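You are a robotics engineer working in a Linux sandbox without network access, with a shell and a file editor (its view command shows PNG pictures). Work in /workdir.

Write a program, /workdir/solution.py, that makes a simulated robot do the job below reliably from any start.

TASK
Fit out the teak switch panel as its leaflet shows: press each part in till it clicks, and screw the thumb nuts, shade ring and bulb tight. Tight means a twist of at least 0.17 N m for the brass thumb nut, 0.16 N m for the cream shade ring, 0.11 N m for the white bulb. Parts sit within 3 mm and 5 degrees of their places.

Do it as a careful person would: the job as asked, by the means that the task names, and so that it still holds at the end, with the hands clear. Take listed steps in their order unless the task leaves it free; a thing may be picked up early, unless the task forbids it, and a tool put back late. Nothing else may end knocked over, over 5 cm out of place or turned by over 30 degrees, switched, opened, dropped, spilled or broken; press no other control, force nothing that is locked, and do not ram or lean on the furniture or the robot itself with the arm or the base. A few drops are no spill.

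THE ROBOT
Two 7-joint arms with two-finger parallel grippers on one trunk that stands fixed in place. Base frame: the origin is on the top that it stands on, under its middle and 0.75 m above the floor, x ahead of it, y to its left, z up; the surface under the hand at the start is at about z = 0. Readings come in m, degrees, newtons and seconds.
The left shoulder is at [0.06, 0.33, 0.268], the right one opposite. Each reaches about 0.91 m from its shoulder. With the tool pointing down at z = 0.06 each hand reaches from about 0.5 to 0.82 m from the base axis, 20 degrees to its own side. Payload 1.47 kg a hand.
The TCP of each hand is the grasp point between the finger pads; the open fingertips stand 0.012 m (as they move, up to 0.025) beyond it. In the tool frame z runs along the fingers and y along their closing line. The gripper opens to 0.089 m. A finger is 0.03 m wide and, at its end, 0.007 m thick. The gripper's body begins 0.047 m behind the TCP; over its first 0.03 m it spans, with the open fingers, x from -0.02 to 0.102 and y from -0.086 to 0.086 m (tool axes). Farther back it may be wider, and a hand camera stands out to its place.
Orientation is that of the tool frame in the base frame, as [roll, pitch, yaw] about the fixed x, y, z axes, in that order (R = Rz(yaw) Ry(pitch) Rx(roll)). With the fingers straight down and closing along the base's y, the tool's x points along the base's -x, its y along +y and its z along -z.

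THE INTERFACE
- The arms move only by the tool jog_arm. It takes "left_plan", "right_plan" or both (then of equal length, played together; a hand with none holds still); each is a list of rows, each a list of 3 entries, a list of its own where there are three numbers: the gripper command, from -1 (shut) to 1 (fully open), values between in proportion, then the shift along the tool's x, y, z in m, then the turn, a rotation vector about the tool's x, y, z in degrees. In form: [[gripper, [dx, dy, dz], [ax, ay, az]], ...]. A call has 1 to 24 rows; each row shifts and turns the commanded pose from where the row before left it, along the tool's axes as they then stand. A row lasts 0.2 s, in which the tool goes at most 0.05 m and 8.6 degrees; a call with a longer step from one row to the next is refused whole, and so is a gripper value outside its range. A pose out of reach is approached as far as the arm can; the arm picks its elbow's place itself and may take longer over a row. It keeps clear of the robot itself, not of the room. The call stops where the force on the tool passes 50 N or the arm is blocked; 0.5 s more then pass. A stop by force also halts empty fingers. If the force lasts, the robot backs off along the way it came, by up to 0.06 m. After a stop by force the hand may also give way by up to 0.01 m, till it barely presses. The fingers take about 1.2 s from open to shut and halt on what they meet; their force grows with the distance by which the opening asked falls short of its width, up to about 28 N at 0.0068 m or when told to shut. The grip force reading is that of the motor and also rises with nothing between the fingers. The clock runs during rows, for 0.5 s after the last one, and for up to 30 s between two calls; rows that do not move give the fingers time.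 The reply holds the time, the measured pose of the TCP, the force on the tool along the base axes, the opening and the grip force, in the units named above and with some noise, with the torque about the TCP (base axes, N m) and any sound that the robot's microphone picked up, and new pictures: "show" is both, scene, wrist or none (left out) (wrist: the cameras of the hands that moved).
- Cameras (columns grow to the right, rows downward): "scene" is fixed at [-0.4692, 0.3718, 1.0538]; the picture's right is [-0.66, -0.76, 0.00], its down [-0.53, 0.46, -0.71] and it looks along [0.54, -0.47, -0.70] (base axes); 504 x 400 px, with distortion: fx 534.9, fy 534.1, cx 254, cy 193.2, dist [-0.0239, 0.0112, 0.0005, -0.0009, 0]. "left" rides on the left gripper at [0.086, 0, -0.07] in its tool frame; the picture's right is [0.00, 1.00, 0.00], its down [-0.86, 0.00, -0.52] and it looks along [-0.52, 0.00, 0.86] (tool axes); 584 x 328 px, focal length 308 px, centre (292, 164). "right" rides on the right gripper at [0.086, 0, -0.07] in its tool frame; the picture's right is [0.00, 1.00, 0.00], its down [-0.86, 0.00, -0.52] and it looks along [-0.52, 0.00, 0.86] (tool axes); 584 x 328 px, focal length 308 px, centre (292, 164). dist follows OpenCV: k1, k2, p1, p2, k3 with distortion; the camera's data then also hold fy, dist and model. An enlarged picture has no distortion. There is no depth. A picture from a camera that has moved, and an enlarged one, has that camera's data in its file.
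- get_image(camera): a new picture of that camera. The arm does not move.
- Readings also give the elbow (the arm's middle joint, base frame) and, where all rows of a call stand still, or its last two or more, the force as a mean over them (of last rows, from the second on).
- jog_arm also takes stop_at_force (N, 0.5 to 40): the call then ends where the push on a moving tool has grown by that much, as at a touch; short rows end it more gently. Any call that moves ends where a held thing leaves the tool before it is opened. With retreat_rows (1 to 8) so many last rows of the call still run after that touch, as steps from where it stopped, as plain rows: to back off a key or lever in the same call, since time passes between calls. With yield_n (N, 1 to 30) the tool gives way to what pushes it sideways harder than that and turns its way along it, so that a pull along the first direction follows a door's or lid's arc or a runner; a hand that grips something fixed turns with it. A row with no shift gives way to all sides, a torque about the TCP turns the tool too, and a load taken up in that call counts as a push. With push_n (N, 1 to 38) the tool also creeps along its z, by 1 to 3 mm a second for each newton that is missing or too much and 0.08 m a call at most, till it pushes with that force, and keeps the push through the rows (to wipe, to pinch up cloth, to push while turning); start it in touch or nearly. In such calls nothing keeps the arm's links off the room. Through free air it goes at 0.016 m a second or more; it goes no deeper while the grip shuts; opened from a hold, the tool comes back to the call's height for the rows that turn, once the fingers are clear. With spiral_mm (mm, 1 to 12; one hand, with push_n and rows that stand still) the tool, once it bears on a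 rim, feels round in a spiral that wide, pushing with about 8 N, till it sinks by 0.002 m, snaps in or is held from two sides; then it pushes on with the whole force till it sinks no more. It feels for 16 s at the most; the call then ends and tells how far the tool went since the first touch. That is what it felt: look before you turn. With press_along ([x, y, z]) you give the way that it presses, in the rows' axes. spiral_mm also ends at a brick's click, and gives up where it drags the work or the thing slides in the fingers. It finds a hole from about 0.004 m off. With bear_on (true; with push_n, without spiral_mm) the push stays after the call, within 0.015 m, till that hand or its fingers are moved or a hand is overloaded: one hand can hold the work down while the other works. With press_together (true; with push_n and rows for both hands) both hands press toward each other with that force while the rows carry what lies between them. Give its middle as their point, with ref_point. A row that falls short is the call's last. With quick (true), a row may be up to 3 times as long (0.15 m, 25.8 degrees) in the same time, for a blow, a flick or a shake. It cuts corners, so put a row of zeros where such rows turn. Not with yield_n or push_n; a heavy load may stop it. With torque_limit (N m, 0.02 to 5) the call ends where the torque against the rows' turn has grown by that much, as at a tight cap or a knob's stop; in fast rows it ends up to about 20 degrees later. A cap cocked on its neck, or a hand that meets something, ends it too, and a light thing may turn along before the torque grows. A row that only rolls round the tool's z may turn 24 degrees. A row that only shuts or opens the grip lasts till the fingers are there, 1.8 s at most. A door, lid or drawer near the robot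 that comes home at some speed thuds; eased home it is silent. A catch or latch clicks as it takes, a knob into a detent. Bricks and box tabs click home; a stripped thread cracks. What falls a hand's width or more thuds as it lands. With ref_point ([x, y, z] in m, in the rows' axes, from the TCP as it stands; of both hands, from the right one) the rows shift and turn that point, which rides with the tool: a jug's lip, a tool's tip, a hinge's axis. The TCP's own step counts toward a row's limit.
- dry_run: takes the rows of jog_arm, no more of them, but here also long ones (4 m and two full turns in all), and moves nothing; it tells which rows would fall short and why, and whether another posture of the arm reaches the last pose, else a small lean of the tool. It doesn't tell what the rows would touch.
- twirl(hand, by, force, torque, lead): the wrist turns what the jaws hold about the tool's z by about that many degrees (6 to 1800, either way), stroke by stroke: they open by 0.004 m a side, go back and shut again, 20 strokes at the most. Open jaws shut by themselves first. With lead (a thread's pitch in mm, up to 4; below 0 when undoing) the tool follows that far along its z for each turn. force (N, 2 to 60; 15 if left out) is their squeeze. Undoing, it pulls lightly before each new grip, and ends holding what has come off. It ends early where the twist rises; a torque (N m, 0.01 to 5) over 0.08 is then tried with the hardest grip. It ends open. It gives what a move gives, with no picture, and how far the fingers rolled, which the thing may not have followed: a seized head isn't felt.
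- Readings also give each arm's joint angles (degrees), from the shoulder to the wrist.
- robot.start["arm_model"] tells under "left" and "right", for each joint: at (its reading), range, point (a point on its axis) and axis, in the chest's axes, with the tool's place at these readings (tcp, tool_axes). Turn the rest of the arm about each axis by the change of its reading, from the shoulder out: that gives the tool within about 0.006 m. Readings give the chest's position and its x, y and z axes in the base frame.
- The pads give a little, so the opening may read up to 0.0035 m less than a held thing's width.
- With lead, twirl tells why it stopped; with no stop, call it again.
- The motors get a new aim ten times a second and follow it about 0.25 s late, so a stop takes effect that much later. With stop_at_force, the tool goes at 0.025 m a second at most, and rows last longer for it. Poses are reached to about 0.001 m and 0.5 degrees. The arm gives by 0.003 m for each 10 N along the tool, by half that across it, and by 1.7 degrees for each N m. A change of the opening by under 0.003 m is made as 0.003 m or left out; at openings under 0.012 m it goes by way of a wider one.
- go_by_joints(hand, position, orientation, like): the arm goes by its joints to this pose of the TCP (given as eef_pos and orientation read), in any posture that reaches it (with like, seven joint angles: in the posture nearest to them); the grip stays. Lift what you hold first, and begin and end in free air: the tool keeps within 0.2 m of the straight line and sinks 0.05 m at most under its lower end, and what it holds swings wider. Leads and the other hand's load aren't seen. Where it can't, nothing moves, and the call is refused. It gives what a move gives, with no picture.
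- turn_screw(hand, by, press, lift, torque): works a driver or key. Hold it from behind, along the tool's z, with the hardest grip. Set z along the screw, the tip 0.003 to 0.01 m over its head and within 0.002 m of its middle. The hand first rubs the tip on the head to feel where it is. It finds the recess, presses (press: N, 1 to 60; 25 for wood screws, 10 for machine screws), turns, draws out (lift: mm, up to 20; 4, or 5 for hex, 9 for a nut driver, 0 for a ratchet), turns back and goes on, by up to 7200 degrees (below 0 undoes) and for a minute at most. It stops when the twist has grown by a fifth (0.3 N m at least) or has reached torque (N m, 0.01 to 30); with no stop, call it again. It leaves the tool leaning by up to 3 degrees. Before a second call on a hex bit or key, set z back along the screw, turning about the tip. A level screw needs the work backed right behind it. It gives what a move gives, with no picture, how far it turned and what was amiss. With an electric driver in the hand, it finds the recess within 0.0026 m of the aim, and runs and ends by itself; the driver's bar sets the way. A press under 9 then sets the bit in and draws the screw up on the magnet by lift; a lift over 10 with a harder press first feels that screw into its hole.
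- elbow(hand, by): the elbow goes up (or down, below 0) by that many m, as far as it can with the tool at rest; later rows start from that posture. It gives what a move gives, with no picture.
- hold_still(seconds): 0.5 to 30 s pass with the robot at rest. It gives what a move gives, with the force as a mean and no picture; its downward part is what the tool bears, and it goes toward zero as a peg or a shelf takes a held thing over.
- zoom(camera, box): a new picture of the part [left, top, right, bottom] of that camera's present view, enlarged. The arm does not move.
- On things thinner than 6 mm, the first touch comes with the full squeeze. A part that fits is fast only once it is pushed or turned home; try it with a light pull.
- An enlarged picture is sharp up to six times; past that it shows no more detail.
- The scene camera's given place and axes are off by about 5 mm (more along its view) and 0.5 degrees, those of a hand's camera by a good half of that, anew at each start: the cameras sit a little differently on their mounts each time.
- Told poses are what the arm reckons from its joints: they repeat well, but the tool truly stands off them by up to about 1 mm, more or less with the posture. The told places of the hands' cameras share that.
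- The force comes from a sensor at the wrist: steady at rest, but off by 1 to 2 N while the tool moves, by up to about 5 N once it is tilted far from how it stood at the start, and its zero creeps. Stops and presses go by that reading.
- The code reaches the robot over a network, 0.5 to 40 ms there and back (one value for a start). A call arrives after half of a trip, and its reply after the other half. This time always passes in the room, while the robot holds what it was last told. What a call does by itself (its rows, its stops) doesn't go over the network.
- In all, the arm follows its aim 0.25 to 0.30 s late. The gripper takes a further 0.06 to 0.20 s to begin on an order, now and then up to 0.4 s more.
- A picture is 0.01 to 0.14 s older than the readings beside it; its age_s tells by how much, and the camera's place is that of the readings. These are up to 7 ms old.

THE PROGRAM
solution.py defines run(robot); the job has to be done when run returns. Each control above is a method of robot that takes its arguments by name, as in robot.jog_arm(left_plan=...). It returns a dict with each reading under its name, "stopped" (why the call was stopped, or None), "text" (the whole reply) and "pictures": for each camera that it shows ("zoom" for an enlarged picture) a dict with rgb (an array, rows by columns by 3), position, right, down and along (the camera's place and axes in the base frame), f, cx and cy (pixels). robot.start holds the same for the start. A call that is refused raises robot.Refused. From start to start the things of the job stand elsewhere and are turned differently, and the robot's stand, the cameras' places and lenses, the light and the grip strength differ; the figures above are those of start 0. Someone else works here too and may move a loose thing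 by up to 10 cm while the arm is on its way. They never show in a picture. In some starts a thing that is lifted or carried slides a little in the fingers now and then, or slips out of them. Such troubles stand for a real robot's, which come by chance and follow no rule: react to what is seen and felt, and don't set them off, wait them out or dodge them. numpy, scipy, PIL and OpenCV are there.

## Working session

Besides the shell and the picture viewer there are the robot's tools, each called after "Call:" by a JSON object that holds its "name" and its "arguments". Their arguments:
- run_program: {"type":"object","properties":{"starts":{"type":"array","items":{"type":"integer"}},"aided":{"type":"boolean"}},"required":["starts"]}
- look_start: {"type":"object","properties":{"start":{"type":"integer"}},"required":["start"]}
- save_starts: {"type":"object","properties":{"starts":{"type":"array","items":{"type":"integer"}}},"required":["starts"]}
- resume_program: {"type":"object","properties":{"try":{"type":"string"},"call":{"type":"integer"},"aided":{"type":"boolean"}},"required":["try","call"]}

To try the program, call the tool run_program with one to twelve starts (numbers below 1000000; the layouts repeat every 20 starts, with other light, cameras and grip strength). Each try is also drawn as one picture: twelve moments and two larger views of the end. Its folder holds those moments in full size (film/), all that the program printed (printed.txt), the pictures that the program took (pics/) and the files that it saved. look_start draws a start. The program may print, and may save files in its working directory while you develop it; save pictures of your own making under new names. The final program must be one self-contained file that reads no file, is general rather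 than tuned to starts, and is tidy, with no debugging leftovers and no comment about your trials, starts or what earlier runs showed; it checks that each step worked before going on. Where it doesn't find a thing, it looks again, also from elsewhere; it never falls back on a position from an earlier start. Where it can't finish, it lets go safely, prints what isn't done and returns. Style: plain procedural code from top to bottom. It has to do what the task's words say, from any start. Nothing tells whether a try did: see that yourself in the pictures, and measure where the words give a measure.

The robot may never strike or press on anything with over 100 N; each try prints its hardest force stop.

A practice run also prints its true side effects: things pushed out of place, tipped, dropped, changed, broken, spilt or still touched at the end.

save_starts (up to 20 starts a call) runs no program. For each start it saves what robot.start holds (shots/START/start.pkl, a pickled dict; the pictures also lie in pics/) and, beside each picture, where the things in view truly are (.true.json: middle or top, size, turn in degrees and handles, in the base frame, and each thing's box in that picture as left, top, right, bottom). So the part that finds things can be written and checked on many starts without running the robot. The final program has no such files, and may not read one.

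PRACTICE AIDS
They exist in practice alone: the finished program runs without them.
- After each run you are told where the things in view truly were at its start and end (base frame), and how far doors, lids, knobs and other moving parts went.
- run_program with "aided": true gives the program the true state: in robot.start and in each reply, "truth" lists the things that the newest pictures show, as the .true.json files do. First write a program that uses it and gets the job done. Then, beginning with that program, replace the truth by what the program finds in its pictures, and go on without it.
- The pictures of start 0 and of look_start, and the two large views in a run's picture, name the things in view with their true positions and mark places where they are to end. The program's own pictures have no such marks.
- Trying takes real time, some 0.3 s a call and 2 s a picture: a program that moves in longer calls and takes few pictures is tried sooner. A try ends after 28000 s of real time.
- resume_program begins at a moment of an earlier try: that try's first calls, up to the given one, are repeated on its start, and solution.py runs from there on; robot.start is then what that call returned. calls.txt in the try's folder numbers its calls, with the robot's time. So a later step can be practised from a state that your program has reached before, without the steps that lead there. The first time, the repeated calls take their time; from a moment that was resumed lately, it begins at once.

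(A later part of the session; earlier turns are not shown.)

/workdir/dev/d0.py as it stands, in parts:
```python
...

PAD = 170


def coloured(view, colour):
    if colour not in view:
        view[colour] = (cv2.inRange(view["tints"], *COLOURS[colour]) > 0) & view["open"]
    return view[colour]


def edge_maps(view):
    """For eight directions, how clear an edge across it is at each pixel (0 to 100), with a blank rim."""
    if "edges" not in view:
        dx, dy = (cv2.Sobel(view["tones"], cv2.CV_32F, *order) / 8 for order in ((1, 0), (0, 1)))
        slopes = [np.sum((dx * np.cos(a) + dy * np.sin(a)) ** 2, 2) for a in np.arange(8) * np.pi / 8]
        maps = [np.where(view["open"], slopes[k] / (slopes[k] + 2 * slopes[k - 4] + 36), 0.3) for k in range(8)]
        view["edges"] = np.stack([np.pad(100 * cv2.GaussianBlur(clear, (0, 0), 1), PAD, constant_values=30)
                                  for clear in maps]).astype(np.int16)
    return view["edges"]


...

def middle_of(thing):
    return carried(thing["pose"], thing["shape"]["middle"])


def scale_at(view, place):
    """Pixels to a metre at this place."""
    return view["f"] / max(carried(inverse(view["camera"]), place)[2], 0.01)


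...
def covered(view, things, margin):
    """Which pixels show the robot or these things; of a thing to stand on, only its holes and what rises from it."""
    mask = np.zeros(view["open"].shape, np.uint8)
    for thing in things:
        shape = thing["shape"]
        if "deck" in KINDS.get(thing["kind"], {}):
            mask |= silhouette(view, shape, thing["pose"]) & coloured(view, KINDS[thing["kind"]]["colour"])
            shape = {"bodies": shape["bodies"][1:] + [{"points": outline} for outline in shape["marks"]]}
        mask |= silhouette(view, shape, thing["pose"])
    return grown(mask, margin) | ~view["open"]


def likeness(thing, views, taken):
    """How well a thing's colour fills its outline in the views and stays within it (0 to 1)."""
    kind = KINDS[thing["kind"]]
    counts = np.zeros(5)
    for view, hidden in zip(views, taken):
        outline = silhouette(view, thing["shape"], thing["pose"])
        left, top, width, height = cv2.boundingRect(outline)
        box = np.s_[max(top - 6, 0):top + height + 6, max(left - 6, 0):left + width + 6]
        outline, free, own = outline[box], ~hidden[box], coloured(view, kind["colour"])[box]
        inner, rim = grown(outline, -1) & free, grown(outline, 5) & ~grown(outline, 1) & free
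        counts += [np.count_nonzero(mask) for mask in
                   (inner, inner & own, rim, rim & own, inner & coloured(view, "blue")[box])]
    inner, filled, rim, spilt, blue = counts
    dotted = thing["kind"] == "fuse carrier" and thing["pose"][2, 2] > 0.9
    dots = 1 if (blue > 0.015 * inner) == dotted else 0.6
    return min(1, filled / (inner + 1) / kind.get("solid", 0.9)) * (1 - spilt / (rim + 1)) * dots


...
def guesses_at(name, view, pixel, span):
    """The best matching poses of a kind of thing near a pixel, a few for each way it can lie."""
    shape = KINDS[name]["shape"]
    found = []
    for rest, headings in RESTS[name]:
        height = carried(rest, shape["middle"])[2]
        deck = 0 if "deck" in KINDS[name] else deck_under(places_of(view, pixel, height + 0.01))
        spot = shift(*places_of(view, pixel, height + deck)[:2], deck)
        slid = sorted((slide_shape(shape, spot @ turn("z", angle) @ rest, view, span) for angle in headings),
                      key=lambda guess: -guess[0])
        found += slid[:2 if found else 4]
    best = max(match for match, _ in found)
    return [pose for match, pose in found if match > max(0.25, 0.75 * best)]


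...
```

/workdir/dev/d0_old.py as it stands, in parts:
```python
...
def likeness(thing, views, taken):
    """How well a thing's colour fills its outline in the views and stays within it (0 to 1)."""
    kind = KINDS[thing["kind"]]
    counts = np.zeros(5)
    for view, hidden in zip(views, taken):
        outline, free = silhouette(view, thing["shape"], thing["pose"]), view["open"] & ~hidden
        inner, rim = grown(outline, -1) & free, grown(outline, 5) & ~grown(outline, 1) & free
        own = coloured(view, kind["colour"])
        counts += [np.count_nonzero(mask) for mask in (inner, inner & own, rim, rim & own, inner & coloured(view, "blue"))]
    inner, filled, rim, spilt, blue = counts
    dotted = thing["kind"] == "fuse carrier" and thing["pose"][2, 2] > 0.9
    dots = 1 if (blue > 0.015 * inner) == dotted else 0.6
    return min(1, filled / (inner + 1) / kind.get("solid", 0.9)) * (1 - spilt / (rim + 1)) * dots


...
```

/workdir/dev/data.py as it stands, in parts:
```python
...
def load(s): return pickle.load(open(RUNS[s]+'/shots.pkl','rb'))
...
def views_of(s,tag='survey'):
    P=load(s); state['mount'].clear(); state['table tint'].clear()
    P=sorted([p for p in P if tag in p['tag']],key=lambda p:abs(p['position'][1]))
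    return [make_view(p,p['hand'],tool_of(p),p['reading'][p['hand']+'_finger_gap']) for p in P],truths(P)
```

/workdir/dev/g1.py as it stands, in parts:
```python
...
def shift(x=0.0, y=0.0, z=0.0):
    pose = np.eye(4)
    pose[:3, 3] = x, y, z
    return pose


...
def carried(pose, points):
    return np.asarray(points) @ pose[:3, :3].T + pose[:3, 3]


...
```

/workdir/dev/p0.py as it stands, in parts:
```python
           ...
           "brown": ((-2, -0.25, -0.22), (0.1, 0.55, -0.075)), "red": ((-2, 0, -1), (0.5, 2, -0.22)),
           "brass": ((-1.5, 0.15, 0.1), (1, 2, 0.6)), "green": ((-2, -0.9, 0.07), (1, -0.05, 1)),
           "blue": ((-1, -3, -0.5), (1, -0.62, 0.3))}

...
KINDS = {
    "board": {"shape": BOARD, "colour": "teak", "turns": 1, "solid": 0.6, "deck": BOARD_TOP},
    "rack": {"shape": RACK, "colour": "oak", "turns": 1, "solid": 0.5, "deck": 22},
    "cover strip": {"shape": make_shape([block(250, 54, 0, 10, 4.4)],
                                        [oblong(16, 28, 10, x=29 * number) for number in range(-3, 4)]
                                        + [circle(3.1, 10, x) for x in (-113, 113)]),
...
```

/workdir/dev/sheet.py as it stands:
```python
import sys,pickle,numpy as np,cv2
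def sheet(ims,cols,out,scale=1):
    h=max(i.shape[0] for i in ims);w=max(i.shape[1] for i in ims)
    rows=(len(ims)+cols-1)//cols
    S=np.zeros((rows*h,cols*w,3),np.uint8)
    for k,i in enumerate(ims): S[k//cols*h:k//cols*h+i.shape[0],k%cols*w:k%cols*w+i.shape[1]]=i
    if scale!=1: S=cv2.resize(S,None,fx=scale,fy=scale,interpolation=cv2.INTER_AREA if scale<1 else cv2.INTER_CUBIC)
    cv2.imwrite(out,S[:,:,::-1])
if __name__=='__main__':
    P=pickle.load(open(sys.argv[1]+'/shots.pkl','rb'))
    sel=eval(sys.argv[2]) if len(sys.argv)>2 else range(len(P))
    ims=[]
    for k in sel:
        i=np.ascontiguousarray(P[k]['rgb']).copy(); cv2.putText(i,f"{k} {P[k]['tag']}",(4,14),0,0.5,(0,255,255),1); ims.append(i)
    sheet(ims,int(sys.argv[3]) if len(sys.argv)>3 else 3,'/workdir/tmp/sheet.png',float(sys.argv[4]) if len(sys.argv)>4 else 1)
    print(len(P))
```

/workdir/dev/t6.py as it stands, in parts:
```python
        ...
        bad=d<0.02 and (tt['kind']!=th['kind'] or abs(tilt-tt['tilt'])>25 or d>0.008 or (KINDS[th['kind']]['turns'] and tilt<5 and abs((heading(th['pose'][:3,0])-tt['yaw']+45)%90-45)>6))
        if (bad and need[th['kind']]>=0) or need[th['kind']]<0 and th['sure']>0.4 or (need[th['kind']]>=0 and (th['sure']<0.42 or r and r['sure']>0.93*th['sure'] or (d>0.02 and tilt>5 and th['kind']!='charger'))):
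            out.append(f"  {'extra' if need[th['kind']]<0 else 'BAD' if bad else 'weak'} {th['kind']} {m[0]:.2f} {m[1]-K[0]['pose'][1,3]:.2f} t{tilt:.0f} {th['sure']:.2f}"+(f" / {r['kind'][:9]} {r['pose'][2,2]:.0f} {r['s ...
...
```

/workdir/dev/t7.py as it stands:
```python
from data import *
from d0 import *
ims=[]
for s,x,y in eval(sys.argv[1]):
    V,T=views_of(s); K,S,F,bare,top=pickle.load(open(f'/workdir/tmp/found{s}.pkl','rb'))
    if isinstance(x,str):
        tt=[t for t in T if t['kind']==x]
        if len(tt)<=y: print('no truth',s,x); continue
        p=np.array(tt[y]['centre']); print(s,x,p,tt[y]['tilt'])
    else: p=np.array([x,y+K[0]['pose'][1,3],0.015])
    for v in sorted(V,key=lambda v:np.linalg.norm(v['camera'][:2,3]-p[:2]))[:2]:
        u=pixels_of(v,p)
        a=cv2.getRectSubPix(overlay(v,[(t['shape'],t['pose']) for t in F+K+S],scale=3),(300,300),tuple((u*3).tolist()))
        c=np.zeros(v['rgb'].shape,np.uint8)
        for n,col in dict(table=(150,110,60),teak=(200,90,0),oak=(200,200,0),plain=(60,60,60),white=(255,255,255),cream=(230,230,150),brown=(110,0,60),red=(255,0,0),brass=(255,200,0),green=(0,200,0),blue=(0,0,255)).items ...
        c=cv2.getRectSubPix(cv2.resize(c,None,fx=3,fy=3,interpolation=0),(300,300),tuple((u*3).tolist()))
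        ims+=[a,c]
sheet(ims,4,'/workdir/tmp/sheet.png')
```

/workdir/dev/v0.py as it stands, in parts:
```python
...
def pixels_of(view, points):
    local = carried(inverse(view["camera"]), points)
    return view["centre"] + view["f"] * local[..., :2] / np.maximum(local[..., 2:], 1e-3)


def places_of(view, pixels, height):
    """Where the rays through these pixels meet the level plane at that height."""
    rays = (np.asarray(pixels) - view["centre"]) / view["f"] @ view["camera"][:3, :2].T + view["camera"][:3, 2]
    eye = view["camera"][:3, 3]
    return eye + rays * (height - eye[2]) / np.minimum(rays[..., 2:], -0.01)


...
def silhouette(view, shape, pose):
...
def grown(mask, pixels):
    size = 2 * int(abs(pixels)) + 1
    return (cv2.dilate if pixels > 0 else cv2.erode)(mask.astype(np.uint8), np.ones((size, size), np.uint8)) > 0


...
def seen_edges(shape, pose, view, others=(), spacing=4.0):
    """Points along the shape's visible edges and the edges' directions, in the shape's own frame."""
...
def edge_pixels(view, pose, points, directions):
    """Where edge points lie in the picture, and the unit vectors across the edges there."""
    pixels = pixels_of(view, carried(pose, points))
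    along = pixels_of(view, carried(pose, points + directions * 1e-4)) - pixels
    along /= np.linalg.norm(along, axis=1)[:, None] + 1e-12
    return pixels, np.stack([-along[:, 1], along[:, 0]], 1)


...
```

```bash
cd /workdir/dev; python3 - <<'E'
s=open('d0.py').read()
i=s.index('def edge_maps'); j=s.index('def middle_of')
s=s[:i]+'''def coarse_maps(view, colour):
    """Nine maps (0 to 100, with a blank rim) at the scale of a picture from COARSE_HEIGHT: how clear an edge is across
    each of eight directions, and where the colour lies. Returns them with the factor by which the view was shrunk."""
    factor = min(1.0, view["camera"][2, 3] * 308 / view["f"] / COARSE_HEIGHT)

    def shrunk(layer):
        return cv2.resize(layer.astype(np.float32), None, fx=factor, fy=factor, interpolation=cv2.INTER_AREA)

    def rimmed(layer):
        return np.pad(100 * cv2.GaussianBlur(np.where(shrunk(view["open"]) > 0.9, layer, 0.3), (0, 0), 1), PAD,
                      constant_values=30).astype(np.int16)

    if "edges" not in view:
        dx, dy = (cv2.Sobel(shrunk(view["tones"]), cv2.CV_32F, *order) / 8 for order in ((1, 0), (0, 1)))
        slopes = [np.sum((dx * np.cos(a) + dy * np.sin(a)) ** 2, 2) for a in np.arange(8) * np.pi / 8]
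        view["edges"] = [rimmed(slopes[k] / (slopes[k] + 2 * slopes[k - 4] + 36)) for k in range(8)]
    if ("coarse", colour) not in view:
        view["coarse", colour] = rimmed(shrunk(coloured(view, colour)))
    return view["edges"] + [view["coarse", colour]], factor


def slide_shape(kind, pose, view, span):
    """Slides a shape by up to span pixels to where edges and colour match best. Returns the match and the pose."""
    shape = kind["shape"]
    maps, factor = coarse_maps(view, kind["colour"])
    middle = carried(pose, shape["middle"])
    size = shape["radius"] * scale_at(view, middle)
    points, directions = seen_edges(shape, pose, view, spacing=max(3 / factor, size / 8))
    if len(points) < 8:
        return 0.0, pose
    pixels, across = edge_pixels(view, pose, points[:200], directions[:200])
    ways = np.round(np.arctan2(across[:, 1], across[:, 0]) / (np.pi / 8)).astype(int) % 8
    inner = pixels[::3] + 0.15 * (pixels_of(view, middle) - pixels[::3])
    spots = np.round((np.vstack([pixels, inner]) + 0.5) * factor - 0.5).astype(int) + PAD
    span = int(span * factor)
    stride = 1 + span // 40
    total = sum(maps[way][v - span:v + span + 1:stride, u - span:u + span + 1:stride]
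                for way, (u, v) in zip([*ways, *[8] * len(inner)], spots))
    row, column = np.unravel_index(total.argmax(), total.shape)
    place = places_of(view, pixels_of(view, middle) + (np.array([column, row]) * stride - span) / factor, middle[2])
    return total.max() / len(spots) / 100, shift(*(place - middle)) @ pose


'''+s[j:]
s=s.replace('PAD = 170','PAD = 170\nCOARSE_HEIGHT = 0.38')
s=s.replace('slide_shape(shape, spot @','slide_shape(KINDS[name], spot @')
s=s.replace('''            mask |= silhouette(view, shape, thing["pose"]) & coloured(view, KINDS[thing["kind"]]["colour"])
            shape = {"bodies": shape["bodies"][1:] + [{"points": outline} for outline in shape["marks"]]}
''','''            holes = {"bodies": [{"points": outline} for outline in shape["marks"]]}
            mask |= grown(silhouette(view, shape, thing["pose"]), 6) & coloured(view, KINDS[thing["kind"]]["colour"])
            mask |= grown(silhouette(view, holes, thing["pose"]), 2) & coloured(view, "dark")
            shape = {"bodies": shape["bodies"][1:]}
''')
s=s.replace('''        counts += [np.count_nonzero(mask) for mask in
                   (inner, inner & own, rim, rim & own, inner & coloured(view, "blue")[box])]
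    inner, filled, rim, spilt, blue = counts
''','''        counts += [np.count_nonzero(mask) for mask in (inner, inner & own, rim, rim & own,
                   inner & coloured(view, "blue")[box], inner & ~own & coloured(view, "table")[box])]
    inner, filled, rim, spilt, blue, bare = counts
''').replace('counts = np.zeros(5)','counts = np.zeros(6)')
s=s.replace('''    return min(1, filled / (inner + 1) / kind.get("solid", 0.9)) * (1 - spilt / (rim + 1)) * dots''','''    solid = kind.get("solid", 0.8)
    gaps = 1 - min(1, 2.5 * bare / (inner + 1)) * (solid > 0.65)
    return min(1, filled / (inner + 1) / solid) * (1 - spilt / (rim + 1)) * gaps * dots''')
open('d0.py','w').write(s)
s=open('p0.py').read()
s=s.replace('"brass": ((-1.5, 0.15, 0.1), (1, 2, 0.6))','"brass": ((-1.5, -0.3, 0.075), (1.5, 2, 0.6))').replace('"blue": ((-1, -3, -0.5), (1, -0.62, 0.3))','"blue": ((-1, -3, -0.5), (1, -0.62, 0.3)), "dark": ((-5, -2, -0.3), (-0.2, 2, 0.07))')
open('p0.py','w').write(s)
s=open('t6.py').read()
s=s.replace("th['sure']>0.4 or","th['sure']>0.4 and abs(m[1]-K[0]['pose'][1,3])<0.48 or")
open('t6.py','w').write(s)
E
export OMP_NUM_THREADS=1; (python3 t6.py 'sorted(RUNS)[:11]' > /tmp/a.txt 2>&1 & python3 t6.py 'sorted(RUNS)[11:]' > /tmp/b.txt 2>&1; wait); cat /tmp/a.txt /tmp/b.txt | cut -c1-130 | head -90
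```

```text
== 0 17s edge -0.471 [(0.492, 0.429), (0.489, 0.39)]
  BAD white module 0.15 0.24 t0 0.59 / white mod -1 0.42 [white module 0 4]
  weak regulator 0.09 -0.10 t180 0.43 / regulator 1 0.37
== 1 36s edge -0.508 [(0.492, 0.432)]
  BAD brown module 0.31 0.26 t180 0.41 / brown mod 1 0.40 [brown module 0 4]
== 2 57s edge -0.479 [(0.48, 0.45), (0.492, 0.294)]
   MISSING {'shade ring': 1}
== 3 22s edge -0.470 [(0.48, 0.42), (0.486, 0.492)]
== 4 44s edge -0.505 [(0.489, 0.435)]
  extra white module 0.09 0.07 t0 0.46 / knob -0 0.43 [white module 0 4]
== 5 17s edge -0.473 [(0.495, 0.432), (0.498, 0.39)]
  BAD night light 0.48 -0.30 t0 0.82 [night light 0 4]
  BAD brown socket 0.14 -0.11 t0 0.48 / brown mod 1 0.36 [brown socket 0 2]
  BAD brown module 0.13 0.32 t0 0.46 / brown mod -1 0.29 [brown module 0 5]
== 6 37s edge -0.488 [(0.48, 0.441), (0.492, 0.288)]
== 7 36s edge -0.480 [(0.489, 0.438), (0.486, 0.288)]
== 8 27s edge -0.484 [(0.471, 0.429)]
  BAD regulator 0.13 -0.07 t0 0.55 / regulator 0 0.43 [regulator 0 8]
== 9 15s edge -0.476 [(0.495, 0.45), (0.489, 0.438)]
  BAD brown module 0.17 0.18 t0 0.43 / brown mod -1 0.29 [brown module 0 2]
  weak brown socket 0.10 -0.26 t0 0.35 / brown soc -1 0.29 [brown socket 0 5]
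== 10 34s edge -0.468 [(0.486, 0.447), (0.489, 0.291)]
  BAD night light 0.31 -0.22 t0 0.76 [night light 0 3]
  BAD fuse carrier 0.07 0.43 t0 0.71 [fuse carrier 0 10]
  weak bell module 0.38 0.29 t0 0.70 / bell modu -1 0.66 [bell module 0 6]
  BAD white module 0.12 0.26 t0 0.63 / white mod -1 0.41 [white module 0 9]
  BAD brown module 0.24 0.38 t0 0.57 [brown module 0 6]
  BAD brown module 0.11 0.16 t0 0.57 [brown module 0 10]
  BAD charger 0.44 -0.09 t90 0.53 / bell modu 1 0.39 [charger 103 10]
  BAD thumb nut 0.33 0.35 t180 0.49 / thumb nut 1 0.47 [thumb nut 0 5]
== 11 23s edge -0.467 [(0.492, 0.42), (0.492, 0.393)]
  weak regulator 0.07 -0.12 t0 0.41 / regulator 0 0.38 [regulator 0 7]
== 12 18s edge -0.502 [(0.492, 0.429)]
  extra white module 0.08 -0.03 t0 0.56 [white module 0 4]
  BAD charger 0.45 -0.12 t90 0.35 / knob -0 0.31 [charger 90 9]
  weak regulator 0.06 -0.39 t180 0.32 / regulator 1 0.29
== 13 30s edge -0.503 [(0.471, 0.459), (0.486, 0.3)]
  weak thumb nut 0.29 0.56 t0 0.35 / thumb nut -0 0.31
== 14 16s edge -0.466 [(0.492, 0.423)]
  BAD brown module 0.09 0.18 t180 0.42 / brown mod 1 0.37 [brown module 0 5]
== 15 19s edge -0.520 [(0.483, 0.432), (0.492, 0.405)]
== 16 27s edge -0.468 [(0.492, 0.42), (0.492, 0.291)]
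== 17 16s edge -0.440 [(0.495, 0.429), (0.492, 0.393)]
  weak brown module 0.19 0.17 t0 0.35 / brown mod -1 0.34 [brown module 0 6]
== 18 52s edge -0.477 [(0.492, 0.447), (0.486, 0.297)]
  weak night light 0.48 -0.12 t90 0.55
  BAD brown module 0.10 0.26 t0 0.36 / brown mod -1 0.30 [brown module 0 4]
== 19 18s edge -0.469 [(0.477, 0.432), (0.495, 0.393)]
  BAD thumb nut 0.60 0.32 t0 0.78 / thumb nut -1 0.55 [thumb nut 0 8]
  BAD night light 0.16 -0.20 t0 0.71 [night light 0 7]
  weak bell module 0.15 0.28 t90 0.61 / bell modu 1 0.38
  BAD white module 0.10 0.17 t0 0.57 / white mod -1 0.51 [white module 0 6]
  extra bell module 0.13 0.39 t0 0.57 / knob -0 0.49 [bell module 0 6]
  BAD brown module 0.36 0.47 t180 0.42 / brown mod 1 0.37 [brown module 0 2]
== 24 42s edge -0.504 [(0.495, 0.429)]
  BAD white module 0.54 0.22 t0 0.82 / white mod -1 0.56 [white module 0 9]
  weak night light 0.46 -0.19 t90 0.70
  BAD brown module 0.18 0.35 t0 0.47 / brown mod -1 0.40 [brown module 0 3]
  extra white module 0.19 0.21 t180 0.41 / white mod 1 0.40 [white module 0 5]
  BAD brown module 0.27 0.23 t180 0.41 / brown mod 1 0.41 [brown module 0 5]
```

```bash
cd /workdir/dev; OMP_NUM_THREADS=1 python3 - <<'E'
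from data import *
V,T=views_of(2)
V.sort(key=lambda v:(v['hand'],-v['camera'][1,3]))
sheet([v['rgb'] for v in V[4:6]],2,'/workdir/tmp/a.png')
E
OMP_NUM_THREADS=1 python3 t7.py '[(2,.56,-.29),(24,.27,.23),(12,.06,-.39),(18,.48,-.12)]'
```

```text
(no output)
```

View /workdir/tmp/sheet.png

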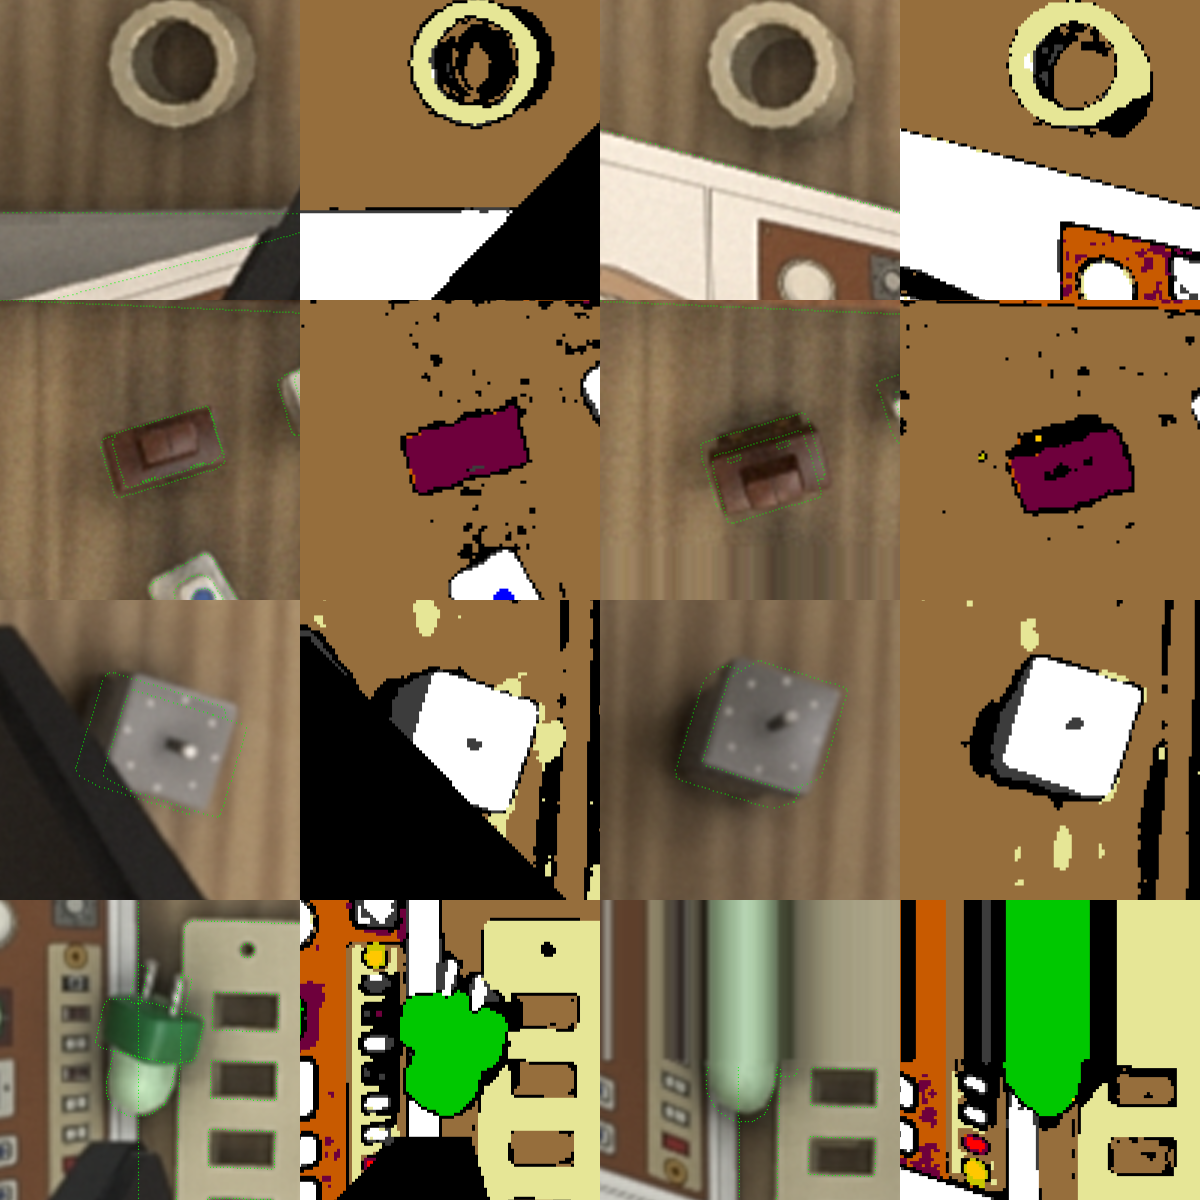

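View /workdir/tmp/a.png

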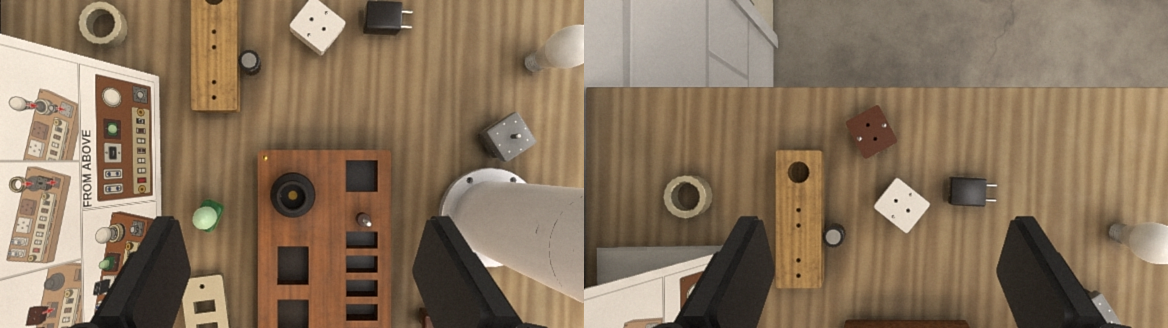

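```bash
cd /workdir/dev; df -h /workdir | tail -1; ls ../runs/020_start5 ../runs/020_start5/pics | head -20; cat ../runs/020_start5/pics/001*.json | head -c 700; python3 - <<'E'
import pickle
P=pickle.load(open('/workdir/runs/020_start5/shots.pkl','rb'))
p=P[1]; print({k:v for k,v in p.items() if k not in('rgb','truth','reading')}); print({k:v for k,v in p['reading'].items() if 'left' in k or 'chest' in k})
E
grep -h -A1 "twi" ../runs/017_start0/log.txt | cut -c1-420 | head -12; grep -h "spiral_mm" ../runs/01[457]_start0/log.txt | cut -d'{' -f2 | cut -c1-400 | head -4
```

```text
/dev/vda        252G  2.1G   80G   3% /
../runs/020_start5:
calls.txt
film
film.png
log.txt
pics
printed.txt
shots.pkl
solution.py

../runs/020_start5/pics:
000_left.json
000_left.png
000_right.json
000_right.png
000_scene.json
000_scene.png
006_zoom.json
006_zoom.png
009_zoom.json
{'position': array([0.312 , 0.2707, 0.401 ]), 'right': array([-1.0e+00,  1.9e-03, -1.0e-04]), 'down': array([0.0019, 1.    , 0.0031]), 'along': array([ 1.0e-04,  3.1e-03, -1.0e+00]), 'f': 307.8, 'cx': 292.0, 'cy': 164.0, 'age_s': 0.038, 'tag': 'survey 0.27', 'hand': 'left'}
{'left_eef_pos': [0.3107, 0.3079, 0.2958], 'left_orientation': [180.0, -31.0, -90.0], 'left_wrist_force': [0.1, 0.2, 0.0], 'left_mean force': [-0.4, 0.41, 0.08], 'left_wrist_torque': [-0.04, 0.02, -0.01], 'left_finger_gap': 0.0887, 'left_grasp_force': 0.1, 'left_joint angles': [12.4, -47.2, -25.2, 145.4, 12.8, 82.0, -97.0], 'left_elbow': [-0.114, 0.391, 0.502], "left joints allow a turn about the tool's z of": [150.0, -350.0], 'chest position': [0.0001, 0.0001, 0.2681], 'chest axes': [[1.0, 0.0, 0.0], [0.0, 1.0, 0.0], [0.0, 0.0, 1.0]]}cat: '../runs/020_start5/pics/001*.json': No such file or directory
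grep: ../runs/017_start0/log.txt: No such file or directory
grep: ../runs/01[457]_start0/log.txt: No such file or directory
```

```bash
cd /workdir; ls runs/017_start0 runs/016_start0| head -20; grep -h "twi" runs/01[67]_start0/printed.txt | cut -d'{' -f2 | cut -c1-420 | sort -u | head -12; grep -h "spiral_mm" runs/01[457]_start0/printed.txt | cut -d'{' -f2 | cut -c1-400 | head -4; grep -h "heard" runs/015_start0/printed.txt | cut -d'{' -f2 | cut -c1-300 | head -3
```

```text
runs/016_start0:
calls.txt
film
film.png
pics
printed.txt
solution.py

runs/017_start0:
calls.txt
film
film.png
pics
printed.txt
shots.pkl
solution.py
'by': 360, 'force': 12, 'torque': 0.15, 'lead': 3.0}  ['fingers rolled: 360.0', 'strokes: 3']
'by': 360, 'force': 12, 'torque': 0.15, 'lead': 3.0} STOP ['fingers rolled: 316.0', 'strokes: 4', 'stopped: the twist at the wrist rose to the torque asked for']
'by': 360, 'force': 15, 'torque': 0.22, 'lead': 2.0}  ['fingers rolled: 360.0', 'strokes: 4']
'by': 360, 'force': 15, 'torque': 0.22, 'lead': 2.0} STOP ['fingers rolled: 350.0', 'strokes: 5', 'stopped: the twist at the wrist rose to the torque asked for']
'by': 90, 'force': 15, 'torque': 0.2, 'lead': 1.0} STOP ['fingers rolled: 10.0', 'strokes: 2', 'stopped: the twist at the wrist rose to the torque asked for']
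'push_n': 20, 'spiral_mm': 5, 'press_along': [0.38, 0.0, 0.93]} STOP ['the right tool went since the first touch: [0.0007, -0.0004, -0.0122]', 'heard: snap', 'stopped in row 10 (right hand): it sank and bears again, or is held from two sides; the commanded pose is now the measured one']
'push_n': 20, 'spiral_mm': 5, 'press_along': [0.2, 0.0, 0.98]} STOP ['the right tool went since the first touch: [0.0003, -0.001, -0.005]', 'stopped in row 10 (right hand): it sank and bears again, or is held from two sides; the commanded pose is now the measured one']
'push_n': 10, 'spiral_mm': 5, 'press_along': [0.2, -0.0, 0.98]}  ['the right tool went since the first touch: [0.0026, -0.0039, -0.0054]']
'push_n': 10, 'spiral_mm': 3, 'press_along': [0.21, 0.01, 0.98]} STOP ['the right tool went since the first touch: [-0.0015, 0.0033, -0.0219]', 'stopped in row 10 (right hand): it sank and bears again, or is held from two sides; the commanded pose is now the measured one']
'push_n': 30, 'press_along': [0.0, 0.0, 1.0]}  ['heard: snap']
'push_n': 30, 'press_along': [0.0, -0.0, 1.0]}  ['heard: snap']
```

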